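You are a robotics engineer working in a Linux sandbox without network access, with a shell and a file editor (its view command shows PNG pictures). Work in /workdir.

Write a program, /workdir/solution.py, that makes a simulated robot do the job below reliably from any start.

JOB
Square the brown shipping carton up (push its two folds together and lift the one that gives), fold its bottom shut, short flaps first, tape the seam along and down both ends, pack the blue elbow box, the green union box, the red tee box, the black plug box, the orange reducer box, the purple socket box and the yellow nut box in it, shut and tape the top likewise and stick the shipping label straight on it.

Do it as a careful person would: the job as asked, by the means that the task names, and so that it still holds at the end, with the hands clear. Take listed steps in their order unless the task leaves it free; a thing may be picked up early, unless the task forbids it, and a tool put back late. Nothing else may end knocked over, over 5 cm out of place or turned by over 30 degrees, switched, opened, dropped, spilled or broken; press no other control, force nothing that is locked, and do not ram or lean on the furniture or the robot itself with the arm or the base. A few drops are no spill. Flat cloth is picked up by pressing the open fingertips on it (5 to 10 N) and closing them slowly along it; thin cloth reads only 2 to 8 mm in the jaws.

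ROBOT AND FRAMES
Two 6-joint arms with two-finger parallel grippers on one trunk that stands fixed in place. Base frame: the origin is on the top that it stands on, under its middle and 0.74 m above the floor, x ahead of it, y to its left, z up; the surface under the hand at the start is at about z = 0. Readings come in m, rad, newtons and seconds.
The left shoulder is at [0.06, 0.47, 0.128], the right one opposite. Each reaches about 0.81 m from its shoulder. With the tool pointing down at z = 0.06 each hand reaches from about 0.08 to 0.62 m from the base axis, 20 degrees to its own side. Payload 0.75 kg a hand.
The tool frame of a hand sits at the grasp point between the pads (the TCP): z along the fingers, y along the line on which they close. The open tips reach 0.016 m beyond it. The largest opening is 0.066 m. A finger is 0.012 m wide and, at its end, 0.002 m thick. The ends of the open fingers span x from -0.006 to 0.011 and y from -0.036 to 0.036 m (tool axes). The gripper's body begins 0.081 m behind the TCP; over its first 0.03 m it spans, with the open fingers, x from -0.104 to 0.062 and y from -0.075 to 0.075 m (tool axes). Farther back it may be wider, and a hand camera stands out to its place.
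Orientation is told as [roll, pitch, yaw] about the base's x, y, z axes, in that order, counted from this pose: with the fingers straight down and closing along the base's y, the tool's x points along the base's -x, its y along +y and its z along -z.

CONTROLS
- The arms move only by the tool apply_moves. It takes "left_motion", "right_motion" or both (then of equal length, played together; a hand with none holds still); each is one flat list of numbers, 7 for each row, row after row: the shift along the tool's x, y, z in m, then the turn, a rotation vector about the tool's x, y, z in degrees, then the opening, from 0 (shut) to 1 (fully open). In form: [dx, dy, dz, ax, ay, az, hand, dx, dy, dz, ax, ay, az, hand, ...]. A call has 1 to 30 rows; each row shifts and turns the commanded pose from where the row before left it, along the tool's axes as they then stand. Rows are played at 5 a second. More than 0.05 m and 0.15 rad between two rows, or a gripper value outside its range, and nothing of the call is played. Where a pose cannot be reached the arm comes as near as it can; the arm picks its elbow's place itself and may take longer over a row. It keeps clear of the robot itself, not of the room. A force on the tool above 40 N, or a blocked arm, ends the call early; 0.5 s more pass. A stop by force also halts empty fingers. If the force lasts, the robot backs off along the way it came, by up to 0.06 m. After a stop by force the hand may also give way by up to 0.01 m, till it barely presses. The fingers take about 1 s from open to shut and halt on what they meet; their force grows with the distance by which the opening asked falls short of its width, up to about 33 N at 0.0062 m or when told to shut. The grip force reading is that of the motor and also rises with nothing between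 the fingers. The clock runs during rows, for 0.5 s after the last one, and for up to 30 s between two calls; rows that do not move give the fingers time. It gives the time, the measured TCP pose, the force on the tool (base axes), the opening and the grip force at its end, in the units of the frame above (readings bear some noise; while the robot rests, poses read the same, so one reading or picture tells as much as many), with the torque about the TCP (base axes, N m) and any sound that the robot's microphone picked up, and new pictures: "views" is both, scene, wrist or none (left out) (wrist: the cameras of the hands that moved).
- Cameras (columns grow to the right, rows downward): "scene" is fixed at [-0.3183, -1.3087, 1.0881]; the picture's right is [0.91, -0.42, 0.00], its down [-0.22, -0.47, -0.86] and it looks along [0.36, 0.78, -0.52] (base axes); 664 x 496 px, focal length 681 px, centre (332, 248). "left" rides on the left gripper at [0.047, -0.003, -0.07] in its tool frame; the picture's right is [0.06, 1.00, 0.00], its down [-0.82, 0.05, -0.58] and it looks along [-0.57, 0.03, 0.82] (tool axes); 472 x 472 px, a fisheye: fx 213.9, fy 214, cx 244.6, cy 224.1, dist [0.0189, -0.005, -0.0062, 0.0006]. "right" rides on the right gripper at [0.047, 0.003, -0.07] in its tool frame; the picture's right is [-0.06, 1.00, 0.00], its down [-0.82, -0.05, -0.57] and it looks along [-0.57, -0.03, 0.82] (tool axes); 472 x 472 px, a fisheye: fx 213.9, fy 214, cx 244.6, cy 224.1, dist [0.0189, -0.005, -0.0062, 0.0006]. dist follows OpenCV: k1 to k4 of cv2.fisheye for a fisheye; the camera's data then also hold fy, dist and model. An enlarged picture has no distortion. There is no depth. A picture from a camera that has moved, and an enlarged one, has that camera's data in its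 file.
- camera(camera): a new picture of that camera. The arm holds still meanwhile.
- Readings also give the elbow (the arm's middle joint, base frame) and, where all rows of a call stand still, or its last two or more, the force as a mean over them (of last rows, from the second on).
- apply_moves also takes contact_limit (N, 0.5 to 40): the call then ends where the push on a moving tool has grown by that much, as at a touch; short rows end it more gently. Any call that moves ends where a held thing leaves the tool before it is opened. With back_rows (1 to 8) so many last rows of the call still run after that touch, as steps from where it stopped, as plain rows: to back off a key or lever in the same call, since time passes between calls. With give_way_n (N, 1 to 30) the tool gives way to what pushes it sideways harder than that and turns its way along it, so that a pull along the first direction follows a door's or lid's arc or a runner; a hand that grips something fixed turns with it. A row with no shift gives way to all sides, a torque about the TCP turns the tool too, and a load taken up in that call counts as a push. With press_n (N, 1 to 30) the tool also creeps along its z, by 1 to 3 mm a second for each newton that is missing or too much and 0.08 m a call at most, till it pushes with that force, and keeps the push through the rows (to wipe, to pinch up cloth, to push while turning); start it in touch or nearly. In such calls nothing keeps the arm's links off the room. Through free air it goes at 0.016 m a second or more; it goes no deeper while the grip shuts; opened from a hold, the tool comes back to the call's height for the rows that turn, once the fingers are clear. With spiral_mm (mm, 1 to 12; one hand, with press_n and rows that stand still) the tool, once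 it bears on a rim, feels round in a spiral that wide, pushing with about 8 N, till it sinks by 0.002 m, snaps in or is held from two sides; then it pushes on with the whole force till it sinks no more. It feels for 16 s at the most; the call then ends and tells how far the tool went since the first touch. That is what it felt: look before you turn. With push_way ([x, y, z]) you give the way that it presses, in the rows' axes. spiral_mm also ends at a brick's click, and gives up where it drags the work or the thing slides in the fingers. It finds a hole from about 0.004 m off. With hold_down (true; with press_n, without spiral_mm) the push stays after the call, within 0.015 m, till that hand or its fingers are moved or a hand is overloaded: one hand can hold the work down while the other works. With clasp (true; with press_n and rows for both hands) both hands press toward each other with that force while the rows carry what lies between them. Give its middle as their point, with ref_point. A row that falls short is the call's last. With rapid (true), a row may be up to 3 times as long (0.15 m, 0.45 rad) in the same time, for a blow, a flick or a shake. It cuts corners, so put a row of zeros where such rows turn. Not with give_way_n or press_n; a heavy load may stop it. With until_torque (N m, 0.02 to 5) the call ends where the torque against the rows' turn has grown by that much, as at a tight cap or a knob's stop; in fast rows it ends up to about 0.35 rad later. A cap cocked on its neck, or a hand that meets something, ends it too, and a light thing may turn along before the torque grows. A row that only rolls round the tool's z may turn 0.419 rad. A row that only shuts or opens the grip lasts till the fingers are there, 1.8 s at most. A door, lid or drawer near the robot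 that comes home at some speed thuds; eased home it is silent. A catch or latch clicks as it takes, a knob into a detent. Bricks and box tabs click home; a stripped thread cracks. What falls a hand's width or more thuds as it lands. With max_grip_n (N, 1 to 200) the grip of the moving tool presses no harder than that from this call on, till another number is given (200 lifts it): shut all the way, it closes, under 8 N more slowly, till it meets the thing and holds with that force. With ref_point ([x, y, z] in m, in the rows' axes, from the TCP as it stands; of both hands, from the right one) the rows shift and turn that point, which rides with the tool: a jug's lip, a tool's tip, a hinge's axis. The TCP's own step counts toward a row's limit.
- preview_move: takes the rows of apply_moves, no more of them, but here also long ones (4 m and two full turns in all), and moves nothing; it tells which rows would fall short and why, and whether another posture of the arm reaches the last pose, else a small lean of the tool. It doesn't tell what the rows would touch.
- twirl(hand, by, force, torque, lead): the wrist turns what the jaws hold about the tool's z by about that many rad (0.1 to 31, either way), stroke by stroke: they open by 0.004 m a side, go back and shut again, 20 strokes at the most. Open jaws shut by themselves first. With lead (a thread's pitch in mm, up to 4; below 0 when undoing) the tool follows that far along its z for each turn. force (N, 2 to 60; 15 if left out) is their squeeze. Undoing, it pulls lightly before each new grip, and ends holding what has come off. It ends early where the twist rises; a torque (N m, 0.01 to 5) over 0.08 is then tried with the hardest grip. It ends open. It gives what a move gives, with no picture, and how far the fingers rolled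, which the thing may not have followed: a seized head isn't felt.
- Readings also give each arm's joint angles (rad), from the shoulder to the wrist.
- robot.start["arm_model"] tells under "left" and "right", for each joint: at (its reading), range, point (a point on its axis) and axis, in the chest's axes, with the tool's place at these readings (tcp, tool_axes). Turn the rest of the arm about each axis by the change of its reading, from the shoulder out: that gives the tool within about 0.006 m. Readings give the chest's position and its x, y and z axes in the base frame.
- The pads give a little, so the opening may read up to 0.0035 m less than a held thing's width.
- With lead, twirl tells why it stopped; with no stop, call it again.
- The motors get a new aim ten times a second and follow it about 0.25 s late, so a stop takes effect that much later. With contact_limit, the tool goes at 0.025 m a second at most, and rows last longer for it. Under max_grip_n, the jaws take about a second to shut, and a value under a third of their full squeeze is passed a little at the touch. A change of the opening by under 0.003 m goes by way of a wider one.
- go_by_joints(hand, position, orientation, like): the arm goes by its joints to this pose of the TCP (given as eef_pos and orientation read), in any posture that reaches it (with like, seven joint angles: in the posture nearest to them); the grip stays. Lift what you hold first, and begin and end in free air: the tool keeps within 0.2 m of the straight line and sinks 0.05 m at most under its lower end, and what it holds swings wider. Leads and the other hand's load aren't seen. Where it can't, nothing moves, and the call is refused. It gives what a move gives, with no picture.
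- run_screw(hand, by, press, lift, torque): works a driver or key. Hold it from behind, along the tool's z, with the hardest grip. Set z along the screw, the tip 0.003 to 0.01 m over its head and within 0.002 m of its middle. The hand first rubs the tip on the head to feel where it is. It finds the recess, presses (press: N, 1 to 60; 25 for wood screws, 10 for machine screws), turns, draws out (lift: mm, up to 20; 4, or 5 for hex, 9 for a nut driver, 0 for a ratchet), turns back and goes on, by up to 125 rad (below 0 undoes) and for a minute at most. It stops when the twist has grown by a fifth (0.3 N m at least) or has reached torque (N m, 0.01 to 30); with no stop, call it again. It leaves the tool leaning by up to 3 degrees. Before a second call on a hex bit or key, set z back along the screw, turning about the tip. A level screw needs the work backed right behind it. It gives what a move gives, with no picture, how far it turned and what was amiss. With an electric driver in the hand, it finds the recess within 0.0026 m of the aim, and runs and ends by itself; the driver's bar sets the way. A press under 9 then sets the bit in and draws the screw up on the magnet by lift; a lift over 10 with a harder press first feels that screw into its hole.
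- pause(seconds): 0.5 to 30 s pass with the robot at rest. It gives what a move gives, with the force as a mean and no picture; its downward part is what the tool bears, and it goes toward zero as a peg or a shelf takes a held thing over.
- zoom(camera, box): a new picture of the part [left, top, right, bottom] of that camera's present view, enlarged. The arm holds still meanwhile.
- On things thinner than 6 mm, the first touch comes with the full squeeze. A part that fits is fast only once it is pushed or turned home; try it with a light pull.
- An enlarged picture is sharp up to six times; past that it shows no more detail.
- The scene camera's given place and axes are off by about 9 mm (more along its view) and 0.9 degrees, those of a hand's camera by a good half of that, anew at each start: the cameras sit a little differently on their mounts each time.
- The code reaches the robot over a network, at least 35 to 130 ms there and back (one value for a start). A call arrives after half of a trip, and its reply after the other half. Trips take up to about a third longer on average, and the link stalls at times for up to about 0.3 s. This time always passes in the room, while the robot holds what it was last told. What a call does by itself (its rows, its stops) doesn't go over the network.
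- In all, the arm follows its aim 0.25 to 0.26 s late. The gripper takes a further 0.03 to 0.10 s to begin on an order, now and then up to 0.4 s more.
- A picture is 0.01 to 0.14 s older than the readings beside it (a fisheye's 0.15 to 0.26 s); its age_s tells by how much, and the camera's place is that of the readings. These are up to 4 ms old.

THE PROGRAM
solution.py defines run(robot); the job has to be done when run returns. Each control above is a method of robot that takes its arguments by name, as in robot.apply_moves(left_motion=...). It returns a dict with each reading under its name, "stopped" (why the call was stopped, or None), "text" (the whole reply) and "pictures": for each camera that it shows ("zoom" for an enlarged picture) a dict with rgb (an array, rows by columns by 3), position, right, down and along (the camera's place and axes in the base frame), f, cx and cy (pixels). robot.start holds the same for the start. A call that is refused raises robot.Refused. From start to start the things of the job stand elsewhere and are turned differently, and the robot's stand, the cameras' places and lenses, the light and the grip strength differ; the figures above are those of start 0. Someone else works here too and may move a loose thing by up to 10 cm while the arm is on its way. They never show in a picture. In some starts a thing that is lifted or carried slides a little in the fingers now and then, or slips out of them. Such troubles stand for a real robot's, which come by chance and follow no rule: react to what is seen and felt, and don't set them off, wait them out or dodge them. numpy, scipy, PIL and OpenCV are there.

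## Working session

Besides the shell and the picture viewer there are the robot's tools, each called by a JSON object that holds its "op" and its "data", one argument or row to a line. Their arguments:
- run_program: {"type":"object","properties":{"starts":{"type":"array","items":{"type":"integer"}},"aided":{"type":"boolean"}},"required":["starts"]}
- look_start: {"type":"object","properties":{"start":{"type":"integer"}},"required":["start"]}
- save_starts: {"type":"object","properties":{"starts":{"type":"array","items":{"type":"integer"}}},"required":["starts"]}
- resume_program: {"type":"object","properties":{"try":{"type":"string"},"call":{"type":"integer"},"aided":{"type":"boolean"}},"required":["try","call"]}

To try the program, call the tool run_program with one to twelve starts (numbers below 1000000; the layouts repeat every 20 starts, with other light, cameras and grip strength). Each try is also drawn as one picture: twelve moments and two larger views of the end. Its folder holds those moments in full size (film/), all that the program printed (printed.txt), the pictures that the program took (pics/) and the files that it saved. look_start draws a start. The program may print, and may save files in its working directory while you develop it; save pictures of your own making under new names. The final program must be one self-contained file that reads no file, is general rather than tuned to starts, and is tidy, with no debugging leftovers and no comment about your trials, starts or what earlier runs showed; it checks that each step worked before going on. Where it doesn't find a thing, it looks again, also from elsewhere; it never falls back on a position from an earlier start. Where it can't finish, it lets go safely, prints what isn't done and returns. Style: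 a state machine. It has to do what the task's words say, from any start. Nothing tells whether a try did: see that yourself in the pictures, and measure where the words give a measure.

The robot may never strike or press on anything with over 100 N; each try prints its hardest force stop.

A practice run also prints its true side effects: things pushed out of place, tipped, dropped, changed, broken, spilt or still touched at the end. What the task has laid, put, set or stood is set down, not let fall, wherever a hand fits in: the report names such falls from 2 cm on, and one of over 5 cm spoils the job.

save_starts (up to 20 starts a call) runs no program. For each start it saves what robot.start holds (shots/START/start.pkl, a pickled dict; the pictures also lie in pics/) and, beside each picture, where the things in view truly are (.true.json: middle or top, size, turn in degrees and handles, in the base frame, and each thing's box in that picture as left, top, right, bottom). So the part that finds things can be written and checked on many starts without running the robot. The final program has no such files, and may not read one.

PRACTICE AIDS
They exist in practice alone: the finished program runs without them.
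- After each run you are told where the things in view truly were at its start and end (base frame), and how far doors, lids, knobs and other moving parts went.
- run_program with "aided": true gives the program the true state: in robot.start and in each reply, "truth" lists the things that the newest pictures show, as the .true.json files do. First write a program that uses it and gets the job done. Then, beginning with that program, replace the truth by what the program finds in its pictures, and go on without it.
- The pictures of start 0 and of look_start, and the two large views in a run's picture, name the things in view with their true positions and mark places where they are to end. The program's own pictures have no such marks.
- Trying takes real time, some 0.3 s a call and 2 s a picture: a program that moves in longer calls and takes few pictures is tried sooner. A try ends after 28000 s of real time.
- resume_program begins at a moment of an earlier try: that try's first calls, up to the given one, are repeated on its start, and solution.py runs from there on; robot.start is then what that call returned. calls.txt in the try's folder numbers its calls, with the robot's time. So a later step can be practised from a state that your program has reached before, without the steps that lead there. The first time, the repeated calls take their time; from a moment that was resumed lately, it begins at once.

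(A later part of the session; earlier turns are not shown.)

```bash
cd /workdir; cat dev/cartlib.py
```

```text
import os,copy
from scipy.optimize import least_squares
PRE='brown shipping carton'
def corners(a):
    d=np.array([np.cos(a),0,np.sin(a)]); A=np.array([-0.11,0,0.002]); B=-A*[1,0,-1]
    return A,B,B+0.15*d,A+0.15*d
def cmodel(a):
    A,B,C,Dd=corners(a); v=np.array([0,1.,0]); M={}
    for n,(p,q,h) in dict(front=(A,B,.0505),right=(B,C,.047),back=(C,Dd,.0505),left=(Dd,A,.047)).items():
        t=unit(q-p); out=np.array([t[2],0,-t[0]]); m=(p+q)/2+0.002*out
        M[f' {n} top flap','pivot']=m+h*v; M[f' {n} bottom flap','pivot']=m-h*v; M[f' {n} wall','centre']=m
    M['','centre']=np.zeros(3); M[' inside','top']=np.array([0,-0.044,0.077])
    M[' right wall','pivot']=B; M[' left wall','pivot']=Dd; M[' back wall','pivot']=C
    return M
class Carton:
    def __init__(s,b): s.b=b; s.R=None; s.a=2*D; s.flap={}
    def true(s,look=None):
        T=s.b.truth(s.b.r.camera(camera=look)) if look else s.b.truth()
        for n,t in T.items():
            if n.endswith('wall'): s.a=(180-t['now'] if 'back' in n else t['now'])*D
            if n.endswith('flap'): s.flap[n[22:-5]]=t['now']
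        M=cmodel(s.a); L=[(m,np.array(T[PRE+n][k])) for (n,k),m in M.items() if PRE+n in T]
        if s.R is None: s.R=Rz(T[PRE]['yaw']*D); s.p=np.array(T[PRE]['centre'])
        if len(L)<2: return s
        X,Y=np.array([l[0] for l in L]),np.array([l[1] for l in L])
        def res(w):
            R=rv(w[:3])@s.R; e=[*((X@R.T+w[3:]-Y).ravel()/0.0007),*w[:3]]
            if PRE in T: c=T[PRE]; e+=[(np.degrees(np.arccos(np.clip(R[2,2],-1,1)))-c['tilt'])/0.5*(c['tilt']>3),np.hypot(R[0,0],R[1,0])*np.sin(np.arctan2(R[1,0],R[0,0])-c['yaw']*D)/0.006]
            return e
        r=least_squares(res,np.r_[0,0,0,s.p]); s.R=rv(r.x[:3])@s.R; s.p=r.x[3:]; s.fit=(len(L),round(float(np.abs(r.fun).max()),1)); return s
    def w(s,P): return s.p+s.R@P
    def cs(s): return [s.w(c) for c in corners(s.a)]
    def mid(s): return np.mean(s.cs(),0)
    def log(s,tag='',look=None):
        s.true(look); b=s.b; T=b.truth()
        b.say(tag,'#%d'%b.r._n,'mid',(s.mid()*1000).round().astype(int),'u%.0f/%.0f'%(np.degrees(np.arctan2(s.R[1,0],s.R[0,0])),np.degrees(np.arcsin(s.R[2,0]))),'v',s.R[:,1].round(2),'a%.0f'%(s.a/D),' '.join('%s%s%d'%(n[22],n.split()[4][0].upper(),t['now']) for n,t in sorted(T.items()) if n.endswith('flap') and abs(t['now'])>1.5),'|',' '.join('%s%s F%s'%(h[0],(b.err(h)*1000).round().astype(int),np.round(b.last[h+'_contact_force']).astype(int)) for h in SIDE),b.last['stopped'] or '')
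def save(b,c,name,**more):
    n=b.r._n+getattr(b,'base',0); more['n']=n-1; pickle.dump((b.cmd,b.des,b.q,b.way,b.sc,{k:v for k,v in c.__dict__.items() if k!='b'},more),open(name+'.pkl','wb')); b.say('SAVED',name,n-1)
def load(b,c,path):
    b.cmd,b.des,b.q,b.way,b.sc,d,more=pickle.load(open('/workdir/runs/'+path+'.pkl','rb')); c.__dict__.update(d); b.base=more.get('n',29); return more
FLIP=np.diag([-1.,-1,1])
def best(h,poses):
    out=[]
    for F in (np.eye(3),FLIP):
        for w in (0,1):
            q=ik(h,poses[0][0],poses[0][1]@F)
            if q is None: continue
            if w: q=ik(h,poses[0][0],poses[0][1]@F,q+[0,0,0,np.pi*(1 if q[3]<0 else -1),-2*q[4],np.pi*(1 if q[5]<0 else -1)])
            q0=q; m=9
            for p,R in poses:
                n=ik(h,p,R@F,q)
                if n is None or np.abs(n-q).max()>1.5: m=-9; break
                q=n; m=min(m,margin(q),abs(q[4])+0.1)
            out.append((m,F,q0))
    return max(out,key=lambda t:t[0])
def aim(az,pitch): return np.array([np.cos(az*D)*np.cos(pitch*D),np.sin(az*D)*np.cos(pitch*D),-np.sin(pitch*D)])
def square(b,c):
    c.true('scene'); u=c.R[:,0]*[1,1,0]; A,B,C,_=[p*[1,1,0] for p in c.cs()]
    RL,RR=tipR(u,35*D,-u),tipR(-u,35*D,-u)
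    b.mv(left=[(None,None,0)],right=[(None,None,0)])
    b.hop('left',tip(A-0.015*u+0.08*Z,RL),RL); b.hop('right',tip(C+0.025*u+0.08*Z,RR),RR)
    b.mv(left=[(tip(A-0.012*u+0.02*Z,RL),),(tip(A-0.012*u-0.002*Z,RL),)],right=[(tip(C+0.03*u+0.02*Z,RR),),(tip(C+0.03*u-0.005*Z,RR),)])
    z0=b.err('right')[2]-0.005
    for hz in (0.007,0.009,0.005):
        b.mv(right=[(tip(C+0.03*u+0.025*Z,RR),),(tip(C+0.03*u+(z0+hz)*Z,RR),)])
        for d,z in ((-0.005,0),(-0.015,0.0),(-0.02,0.015),(-0.026,0.025),(-0.032,0.035),(-0.04,0.045)):
            b.mv(right=[(tip(C+d*u+(z0+hz+z)*Z,RR),)],step=0.005)
            if c.true().a>8*D: break
        if c.a>8*D: break
        b.mv(right=[(tip(C-0.01*u+(z0+hz)*Z,RR),),(tip(C+0.03*u+(z0+hz)*Z,RR),)],step=0.01)
    c.log('pop'); B=c.cs()[1]*[1,1,0]
    arc=lambda a,r=0.14:(tip(B+r*(np.cos(a*D)*u+np.sin(a*D)*Z),RR),)
    b.mv(right=[arc(a) for a in (30,45,60,75,80)],step=0.01); c.log('up')
    return u,B,RL,RR,arc
def standup(b,c,az=-61,to=(0.295,0.0,0)):
    u,v=c.R[:,0],c.R[:,1]; A,B,C,Dd=c.cs(); G=Dd+0.085*u-0.095*v+0.002*Z
    z=unit(unit(u+v)*np.cos(8*D)-Z*np.sin(8*D)); R=frame(z,Z); Rf=frame(unit(u+v),Z)
    m=(A+C)/2; E=m*[1,1,0]+0.127*v; g=G-E; d=az*D-np.arctan2(u[1],u[0])
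    E1=np.array(to)-Rz(d)@v*m[2]
    path=[(G-0.07*z,R),(G,R)]
    for k in range(1,10):
        t=k/9; Q=Rz(d*t)@rv(-u*t*np.pi/2); Rk=R@rv(rlog(R.T@Rf)*min(1,t*3))
        path.append((E+(E1-E)*t+0.02*Z+Q@g,Q@Rk))
    m,F,q=best('left',path); b.say('margin',m,F[0,0],q); path=[(p,R@F) for p,R in path]
    b.mv(left=[(None,None,0.8)])
    b.hop('left',path[0][0]+0.09*Z,path[0][1],q); c.log('hop'); b.mv(left=path[:2]); c.log('in')
    b.mv(left=[(None,None,0),(None,None,0)]); c.log('pinch %.4f'%b.last['left_width']); assert b.last['left_width']>0.001
    b.mv(left=path[2:]); c.log('hang','scene')
    p,R=path[-1]; b.mv(left=[(p-0.022*Z,)],step=0.01); c.log('down')
    b.mv(left=[(None,None,0.7),(None,None,0.7),(p-0.07*R[:,2]+0.03*Z,)]); c.log('stands','scene')
class End:
    def __init__(s,m,e1,h,zh,pitch=40,side=1):
        k=1 if h=='left' else -1; s.s=k*e1; s.w=side*np.cross(Z,s.s); s.O=m*[1,1,0]-0.112*s.s-0.077*s.w+zh*Z; s.F=np.eye(3); s.p=pitch*D; s.yaw=0
    def P(s,x): return s.O+x[0]*s.s+x[1]*s.w+x[2]*Z
    def pose(s,x,psi,g,which=1):
        z=s.s*np.cos(s.p)-Z*np.sin(s.p); n=s.s*np.sin(s.p)+Z*np.cos(s.p); y=-s.w*np.cos(psi*D)+n*np.sin(psi*D); z,y=Rz(s.yaw*D)@z,Rz(s.yaw*D)@y
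        return (s.P(x)-0.016*z+which*y*(g/2+0.0015),frame(z,y)@s.F,g/0.066)
def arcpt(f,r,off): return r*np.sin(f*D)-off*np.cos(f*D),r*np.cos(f*D)+off*np.sin(f*D)
def hinge(c,n,end=-1):
    A,B,C,Dd=c.cs(); p,q,h=dict(front=(A,B,.0505),right=(B,C,.047),back=(C,Dd,.0505),left=(Dd,A,.047))[n]
    t=unit(q-p); m=(p+q)/2+end*h*c.R[:,1]; i=np.cross(Z,t); i=unit(i*np.sign(i@(c.mid()-m)))
    return m,i,t
def fpt(H,f,r,off=0.004): return H[0]+r*(np.sin(f*D)*H[1]+np.cos(f*D)*Z)+off*(-np.cos(f*D)*H[1]+np.sin(f*D)*Z)
def yawto(b,c,name,az,to,h='left'):
    H=hinge(c,name); c0=c.mid()*[1,1,0]; d=(az*D-np.arctan2(c.R[1,0],c.R[0,0])+np.pi)%(2*np.pi)-np.pi
    P=fpt(H,c.flap.get(name+' bottom',0)*0,0.052,0); R=frame(-Z,H[1]); path=[]
    for t in np.linspace(0,1,8): Q=Rz(d*t); path.append((c0+(np.array(to)-c0)*t+Q@(P-c0),Q@R))
    m,F,q=best(h,path); path=[(p,R@F) for p,R in path]
    b.mv(**{h:[(None,None,0.6)]}); b.hop(h,P+0.07*Z,path[0][1],q)
    b.mv(**{h:[path[0],(None,None,0),(None,None,0)]+[(p+0.006*Z,R) for p,R in path]+[path[-1],(None,None,0.6),(None,None,0.6),(path[-1][0]+0.07*Z,)]}); c.log('yawed','scene')
def overfold(b,c,u,B,RL,top=49):
    T0=b.pose('left')[0]+0.016*RL[:,2]; r=(B-T0)@u
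    def L(t): return (tip(T0+r*(1-np.cos(t*D))*u+r*np.sin(t*D)*Z,RL),)
    b.mv(left=[L(t) for t in np.linspace(5,top,10)],step=0.012); b.last=b.r.pause(seconds=25); c.log('over')
    b.mv(left=[L(t) for t in np.linspace(top,0,10)],step=0.012)
    b.mv(right=[(b.des['right'][0]+0.08*u,)],left=[(b.des['left'][0]-0.03*u+0.08*Z,),(b.des['left'][0]+0.03*u+0.23*Z,)],step=0.025); c.log('free','scene')
def pass1(b,c,zh=0.174,e=0.012):
    m=c.mid(); e1=unit(c.R[:,0]*[1,1,0]); E={h:End(m,e1,h,zh,45) for h in SIDE}; E['right'].yaw=-10; E['left'].yaw=-20; E['left'].p=50*D
    def short(h,f,off=0.005,up=0): s,z=arcpt(f,0.058,off); return E[h].pose((s,0.077-e,z+up),0,0.0)
    b.mv(left=[(None,None,0)],right=[(None,None,0)])
    for h in SIDE:
        mg,E[h].F,q=best(h,[p[:2] for p in [short(h,0,0.025,0.025),short(h,0),short(h,90)]]); b.say(h,mg); b.hop(h,*short(h,0,0.025,0.025)[:2],q)
    b.mv(**{h:[short(h,0,0.025)] for h in SIDE})
    for fs in ((0,15,30),(45,60),(75,92)):
        b.mv(**{h:[short(h,f) for f in fs] for h in SIDE},step=0.01); c.log(fs[-1],'scene' if fs[-1]==92 else None)
    b.mv(**{h:[short(h,f) for f in (70,45)]+[short(h,10,0.01,0.02)] for h in SIDE},step=0.015); c.log('back')
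def straddle(b,c,zh=0.174):
    m=c.mid(); e1=unit(c.R[:,0]*[1,1,0]); E={h:End(m,e1,h,zh,38,-1) for h in SIDE}; G=0.066; PS={'left':22,'right':52}; W={'left':0.046,'right':0.028}
    def short(h,f,off=0.004,dw=0): s,z=arcpt(f,0.055,off); return E[h].pose((s,W[h]+dw,z),PS[h],G)
    sB=0.055+0.069*np.sin(52*D)*np.sin(38*D)
    def long_(h,f,psi,g,r=0.044): w,z=arcpt(f,r,0.003); return E[h].pose((sB,w,z+0.0037),psi,g,-1)
    for h in SIDE:
        pre=E[h].pose((-0.01,W[h],0.062),PS[h],G)
        mg,E[h].F,q=best(h,[p[:2] for p in [pre,short(h,95)]]); b.say(h,mg,E[h].F[0,0])
        b.mv(**{h:[(None,None,1)]}); b.hop(h,*E[h].pose((-0.01,W[h],0.062),PS[h],G)[:2],q)
    b.mv(**{h:[short(h,f) for f in (35,50,65,80,97)] for h in SIDE},step=0.01); c.log('down','scene')
    b.mv(**{h:[short(h,97,dw=0.026)] for h in SIDE},step=0.006); c.log('dw')
    b.mv(right=[short('right',97,dw=0.044)],step=0.006); c.log('R44')
    for f,psi,g in ((58,25,0.055),(75,5,0.05),(95,-10,0.05)):
        b.mv(right=[long_('right',f,psi,g)],step=0.01); c.log('R%d'%f)
    b.mv(left=[short('left',97,dw=0.005),E['left'].pose((0.005,0.046,0.075),22,G)],right=[long_('right',60,0,0.05),E['right'].pose((0.0,0.01,0.09),0,0.05,-1)],step=0.015); c.log('off','scene')
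def longs(b,c,zh=0.1777):
    m=c.mid()*[1,1,0]; e1=unit(c.R[:,0]*[1,1,0]); e2=np.cross(Z,e1); W={'left':-e2,'right':e2}
    R={h:frame(unit(W[h]+0.6*e1*SIDE[h])*np.cos(42*D)-Z*np.sin(42*D),e1) for h in SIDE}
    at=lambda h,w,z:(tip(m+(w-0.077)*W[h]+(zh+z)*Z,R[h]),R[h],0)
    lf=lambda h,f,off=0.003:at(h,*arcpt(f,0.055,off))
    b.mv(left=[(None,None,0)],right=[(None,None,0)])
    for h in SIDE:
        mg,F,q=best(h,[at(h,-0.03,0.1)[:2],lf(h,90)[:2]]); R[h]=R[h]@F; b.say(mg); b.hop(h,*at(h,-0.03,0.1)[:2],q)
    b.mv(left=[at('left',-0.03,0.055),lf('left',0,0.006)],right=[at('right',-0.03,-0.015),at('right',-0.001,-0.015)],step=0.015); c.log('brace','scene')
    for fs in ((15,30),(45,60),(75,90)):
        b.mv(left=[lf('left',f) for f in fs],step=0.008); c.log(fs[-1])
    b.mv(right=[at('right',-0.025,-0.015),at('right',-0.02,0.05)]+[lf('right',f) for f in (30,45,60,75,90)],step=0.012); c.log('both')
    b.mv(**{h:[lf(h,100)] for h in SIDE}); b.last=b.r.pause(seconds=15); c.log('press','scene')
    b.mv(**{h:[lf(h,70),lf(h,45),at(h,0.01,0.1)] for h in SIDE},step=0.015); c.log('off','scene')
def branch(h,poses):
    out=[]; q=ik(h,*poses[0][:2])
    if q is None: return -9,None
    for q0 in (q,ik(h,*poses[0][:2],q+[0,0,0,np.pi*(1 if q[3]<0 else -1),-2*q[4],np.pi*(1 if q[5]<0 else -1)])):
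        k=q0; m=9
        for P in poses:
            n=ik(h,*P[:2],k)
            if n is None or np.abs(n-k).max()>1.5: m=-9; break
            k=n; m=min(m,margin(k),abs(k[4])+0.1)
        out.append((m,q0))
    return max(out,key=lambda t:t[0])
def turnover(b,c,to,az1,zc=0.10,sq=0.010,pt=44):
    m=c.mid()*[1,1,0]; az0=np.degrees(np.arctan2(c.R[1,0],c.R[0,0])); hi=np.array([0.31,-0.04,0.23]); to=np.array(to)
    def pose(h,f,rho,M,az,pitch,roll,gap):
        e1=aim(az,0); s=e1*SIDE[h]; z=s*np.cos(pitch*D)-Z*np.sin(pitch*D); n=s*np.sin(pitch*D)+Z*np.cos(pitch*D)
        R=rv(e1*rho*D)@frame(z,np.cross(z,n))@Rz((roll*SIDE[h]+f)*D)
        return (tip(M-s*(0.114+gap+0.006*np.sin(pitch*D)),R),R,1)
    def key(k):
        K=[(m+(zc+0.05)*Z,az0,pt,0,0.035),(m+zc*Z,az0,pt,0,0.02),(m+zc*Z,az0,pt,0,-sq),(m+(zc+0.09)*Z,az0,pt,0,-sq)]
        K+=[(m+(zc+0.09)*Z+(hi-m-(zc+0.09)*Z)*t,az0+(-85-az0)*t,pt*u,0,-sq) for t,u in ((0.3,1),(0.6,1),(1,0.9),(1,0.45),(1,0))]
        K+=[(hi,-85,0,k*r,-sq) for r in range(20,181,20)]
        T=to+(0.18-zc+0.06)*Z
        K+=[(hi+(T-hi)*t,-85+(az1+85)*t,pt*u,k*180,-sq) for t,u in ((0,0.45),(0,0.9),(0.4,1),(0.7,1),(1,1))]
        return K+[(to+(0.18-zc-0.004)*Z,az1,pt,k*180,-sq),(to+(0.18-zc)*Z,az1,pt,k*180,0.015),(to+(0.18-zc+0.06)*Z,az1,pt,k*180,0.03)]
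    opts=[]
    for k in (1,-1):
        o={}
        for h in SIDE:
            L=[]
            for f in (0,180):
                for rho in (0,20,-20,35,-35,50,-50):
                    P=[pose(h,f,rho,*x) for x in key(k)]; mg,q=branch(h,P); L.append((min(mg,0.25)-abs(rho)*0.001,f,rho,q,P))
            b.say(k,h,[(round(float(l[0]),2),l[1],l[2]) for l in L if l[0]>0]); o[h]=max(L,key=lambda l:l[0])
        opts.append(o)
    o=max(opts,key=lambda o:min(v[0] for v in o.values())); P={h:o[h][4] for h in SIDE}
    b.mv(left=[(None,None,1)],right=[(None,None,1)])
    for h in SIDE: b.hop2(h,P[h][0][0]+0.08*Z,P[h][0][1],o[h][3]); b.say(b.q[h])
    for i,j,cam in ((0,2,None),(2,3,'scene'),(3,4,None),(4,9,'scene'),(9,13,'scene'),(13,18,'scene'),(18,23,'scene'),(23,24,None),(24,26,'scene')):
        b.mv(**{h:P[h][i:j] for h in SIDE},step=0.012); c.log(j,cam)
def sidehands(b,c,zh,pitch=55):
    m=c.mid()*[1,1,0]; e1=unit(c.R[:,0]*[1,1,0]); e2=np.cross(Z,e1)
    R={h:frame(unit(e1*SIDE[h]-0.35*e2*SIDE[h])*np.cos(pitch*D)-Z*np.sin(pitch*D),e2*SIDE[h]) for h in SIDE}
    at=lambda h,w,z:(tip(m+(0.077-w)*e2*SIDE[h]+(zh+z)*Z,R[h]),R[h],0)
    return R,at
def splay(b,c,top=85,zh=0.1025):
    R,at=sidehands(b,c,zh); lf=lambda h,f,off=-0.003:at(h,*arcpt(f,0.055,off))
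    b.mv(left=[(None,None,0)],right=[(None,None,0)])
    for h in SIDE: mg,q=branch(h,[at(h,0.025,0.11),lf(h,-top)]); b.say(mg,q); b.hop2(h,*at(h,0.025,0.11)[:2],q)
    b.mv(**{h:[at(h,0.02,0.055),lf(h,0)] for h in SIDE}); c.log('in','scene')
    for fs in ((-15,-30),(-45,-60),(-75,-top)): b.mv(**{h:[lf(h,f) for f in fs] for h in SIDE},step=0.01); c.log(fs[-1])
    b.last=b.r.pause(seconds=10); c.log('held','scene')
    b.mv(**{h:[lf(h,-60),lf(h,-35),at(h,-0.02,0.12)] for h in SIDE},step=0.012); c.log('off','scene')
def pack(b,c,name,s,w,layer,box):
    m=c.mid()*[1,1,0]; e1=unit(c.R[:,0]*[1,1,0]); e2=np.cross(Z,e1); k=np.sign(w)
    Rp=frame(-Z,np.cross(-Z,k*e2)); P=m+s*e1+(w-0.008*k)*e2+(0.037+0.008+0.005+0.036*layer)*Z
    ax=aim(box['yaw'],0); O=[]
    for sg in (1,-1):
        R=frame(-Z,np.cross(-Z,sg*ax)); G=np.array(box['centre'])*[1,1,0]-0.008*sg*ax+0.037*Z; q=ik('left',G+0.08*Z,R); O.append((min(margin(q),0.15)-0.01*abs(q[5]-ik('left',P,Rp)[5]),G,R,q))
    _,G,R,q=max(O,key=lambda o:o[0])
    b.mv(left=[(None,None,1)]); q=ik('left',G+0.12*Z,R); mid=0.3*b.q['left']+0.7*q; pm,Rm=fk('left',mid); b.jgo('left',[ik('left',pm*[1,1,0]+0.22*Z,Rm,mid),q]); b.mv(left=[(G+0.03*Z,),(G,),(None,None,0),(None,None,0),(G+0.1*Z,)]); wd=b.last['left_width']
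    U=(m+0.235*Z,rv(np.cross(unit((P-shoulder('left'))*[1,1,0]),Z)*20*D)@Rp)
    up=ik('left',*U); mid=0.7*b.q['left']+0.3*up; pm,Rm=fk('left',mid); b.jgo('left',[ik('left',pm*[1,1,0]+0.24*Z,Rm,mid),up])
    b.mv(left=[(P*[1,1,0]+0.15*Z,Rp),(P+0.03*Z,)]); c.log('above %.4f'%wd); b.mv(left=[(P,)],step=0.012); c.log('down','scene')
    o=(wd+0.012)/0.066; b.mv(left=[(None,None,o),(None,None,o),(P*[1,1,0]+0.15*Z,),U]); T=b.truth(b.r.camera(camera='left'))
    if name in T: d=np.array(T[name]['centre'])-c.mid()*[1,1,0]; b.say(name,'s%.0f w%.0f z%.0f'%(d@e1*1000,d@e2*1000,d[2]*1000),T[name]['yaw'],T[name]['tilt'])
    c.true()
def unsplay(b,c,top=40,zh=0.1025):
    R,at=sidehands(b,c,zh); lf=lambda h,f,off=0.004:at(h,*arcpt(f,0.06,off))
    b.mv(left=[(None,None,0)],right=[(None,None,0)])
    for h in SIDE: mg,q=branch(h,[at(h,-0.08,0.1),lf(h,top)]); b.say(mg,q); b.hop2(h,*at(h,-0.08,0.11)[:2],q)
    b.mv(**{h:[at(h,-0.08,0.035)] for h in SIDE}); c.log('out','scene')
    for fs in ((-45,-30,-15,0),(12,top)): b.mv(**{h:[lf(h,f) for f in fs] for h in SIDE},step=0.01); c.log(fs[-1])
    b.mv(**{h:[lf(h,5),lf(h,-15),at(h,-0.035,0.13)] for h in SIDE},step=0.012); c.log('off','scene')
```

```bash
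cd /workdir; : > dev/extra.py; head -32 runs/061_start9/exp.txt | cut -c1-110
```

```text
('x', 64, 0.0) ('y', 52, 0.0) True True H 0.006
     free a2.0 t0.0 R lag 0 -1 F 1 4 L lag 0 3 F -6 21 w0.0
     s12 a2.0 t0.0 R lag 7 -3 F 16 3 L lag 0 3 F -6 18 w0.0
     s17 a2.0 t0.0 R lag 12 -4 F 20 4 L lag -1 3 F -8 18 w0.0
     s21 a2.0 t0.0 R lag 14 -7 F 20 2 L lag -1 3 F -10 19 w0.0
     s25 a2.0 t0.0 R lag 18 -8 F 22 1 L lag -2 2 F -11 21 w0.0
     s29 a2.0 t0.0 R lag 21 -9 F 26 1 L lag -3 2 F -14 22 w0.0
     z8 a2.0 t1.0 R lag 20 -13 F 18 -8 L lag -4 3 F -16 22 w0.0
     z16 a2.0 t2.0 R lag 21 -11 F 19 -9 L lag -4 3 F -16 21 w0.0
     z28 a2.0 t4.0 R lag 22 -8 F 19 -7 L lag -4 3 F -14 21 w0.0
('x', 64, 0.0) ('y', 52, 0.0) True True H 0.003
     free a2.0 t0.0 R lag 0 -2 F 1 5 L lag 0 3 F -3 15 w0.0
     s12 a2.0 t0.0 R lag 6 -1 F 16 6 L lag 0 3 F -5 16 w0.0
     s16 a2.0 t0.0 R lag 10 -2 F 19 4 L lag 0 3 F -6 17 w0.0
     s20 a2.0 t0.0 R lag 13 -3 F 23 4 L lag -1 2 F -8 20 w0.0
     z8 a2.0 t0.0 R lag 14 -8 F 12 -8 L lag -1 2 F -8 18 w0.0
     z16 a2.0 t2.0 R lag 14 -5 F 10 -8 L lag -2 3 F -9 18 w0.0
     z28 a2.0 t4.0 R lag 15 -6 F 13 -8 L lag -2 3 F -8 17 w0.0
('x', 64, 0.0) ('y', 52, 0.0) True True H 0.0085
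     free a2.0 t0.0 R lag 0 0 F 0 3 L lag 0 3 F -1 13 w0.0
     s12 a2.0 t0.0 R lag 7 -1 F 16 4 L lag 0 2 F -3 16 w0.0
     s16 a2.0 t0.0 R lag 12 -3 F 18 4 L lag -1 2 F -7 17 w0.0
     s20 a2.0 t0.0 R lag 15 -4 F 23 4 L lag -1 2 F -7 18 w0.0
     z8 a3.6 t0.0 R lag 15 -7 F 13 -8 L lag -2 2 F -10 20 w0.0
     z16 a6.9 t0.0 R lag 15 -7 F 13 -8 L lag -2 3 F -9 19 w0.0
('y', 51, 0.003) ('x', 60, 0.0) T the right arm has no way to do this
('y', 51, 0.003) ('y', 52, 0.0) T the right arm has no way to do this
('x', 64, 0.0) ('x', 60, 0.0) T the right arm has no way to do this
```

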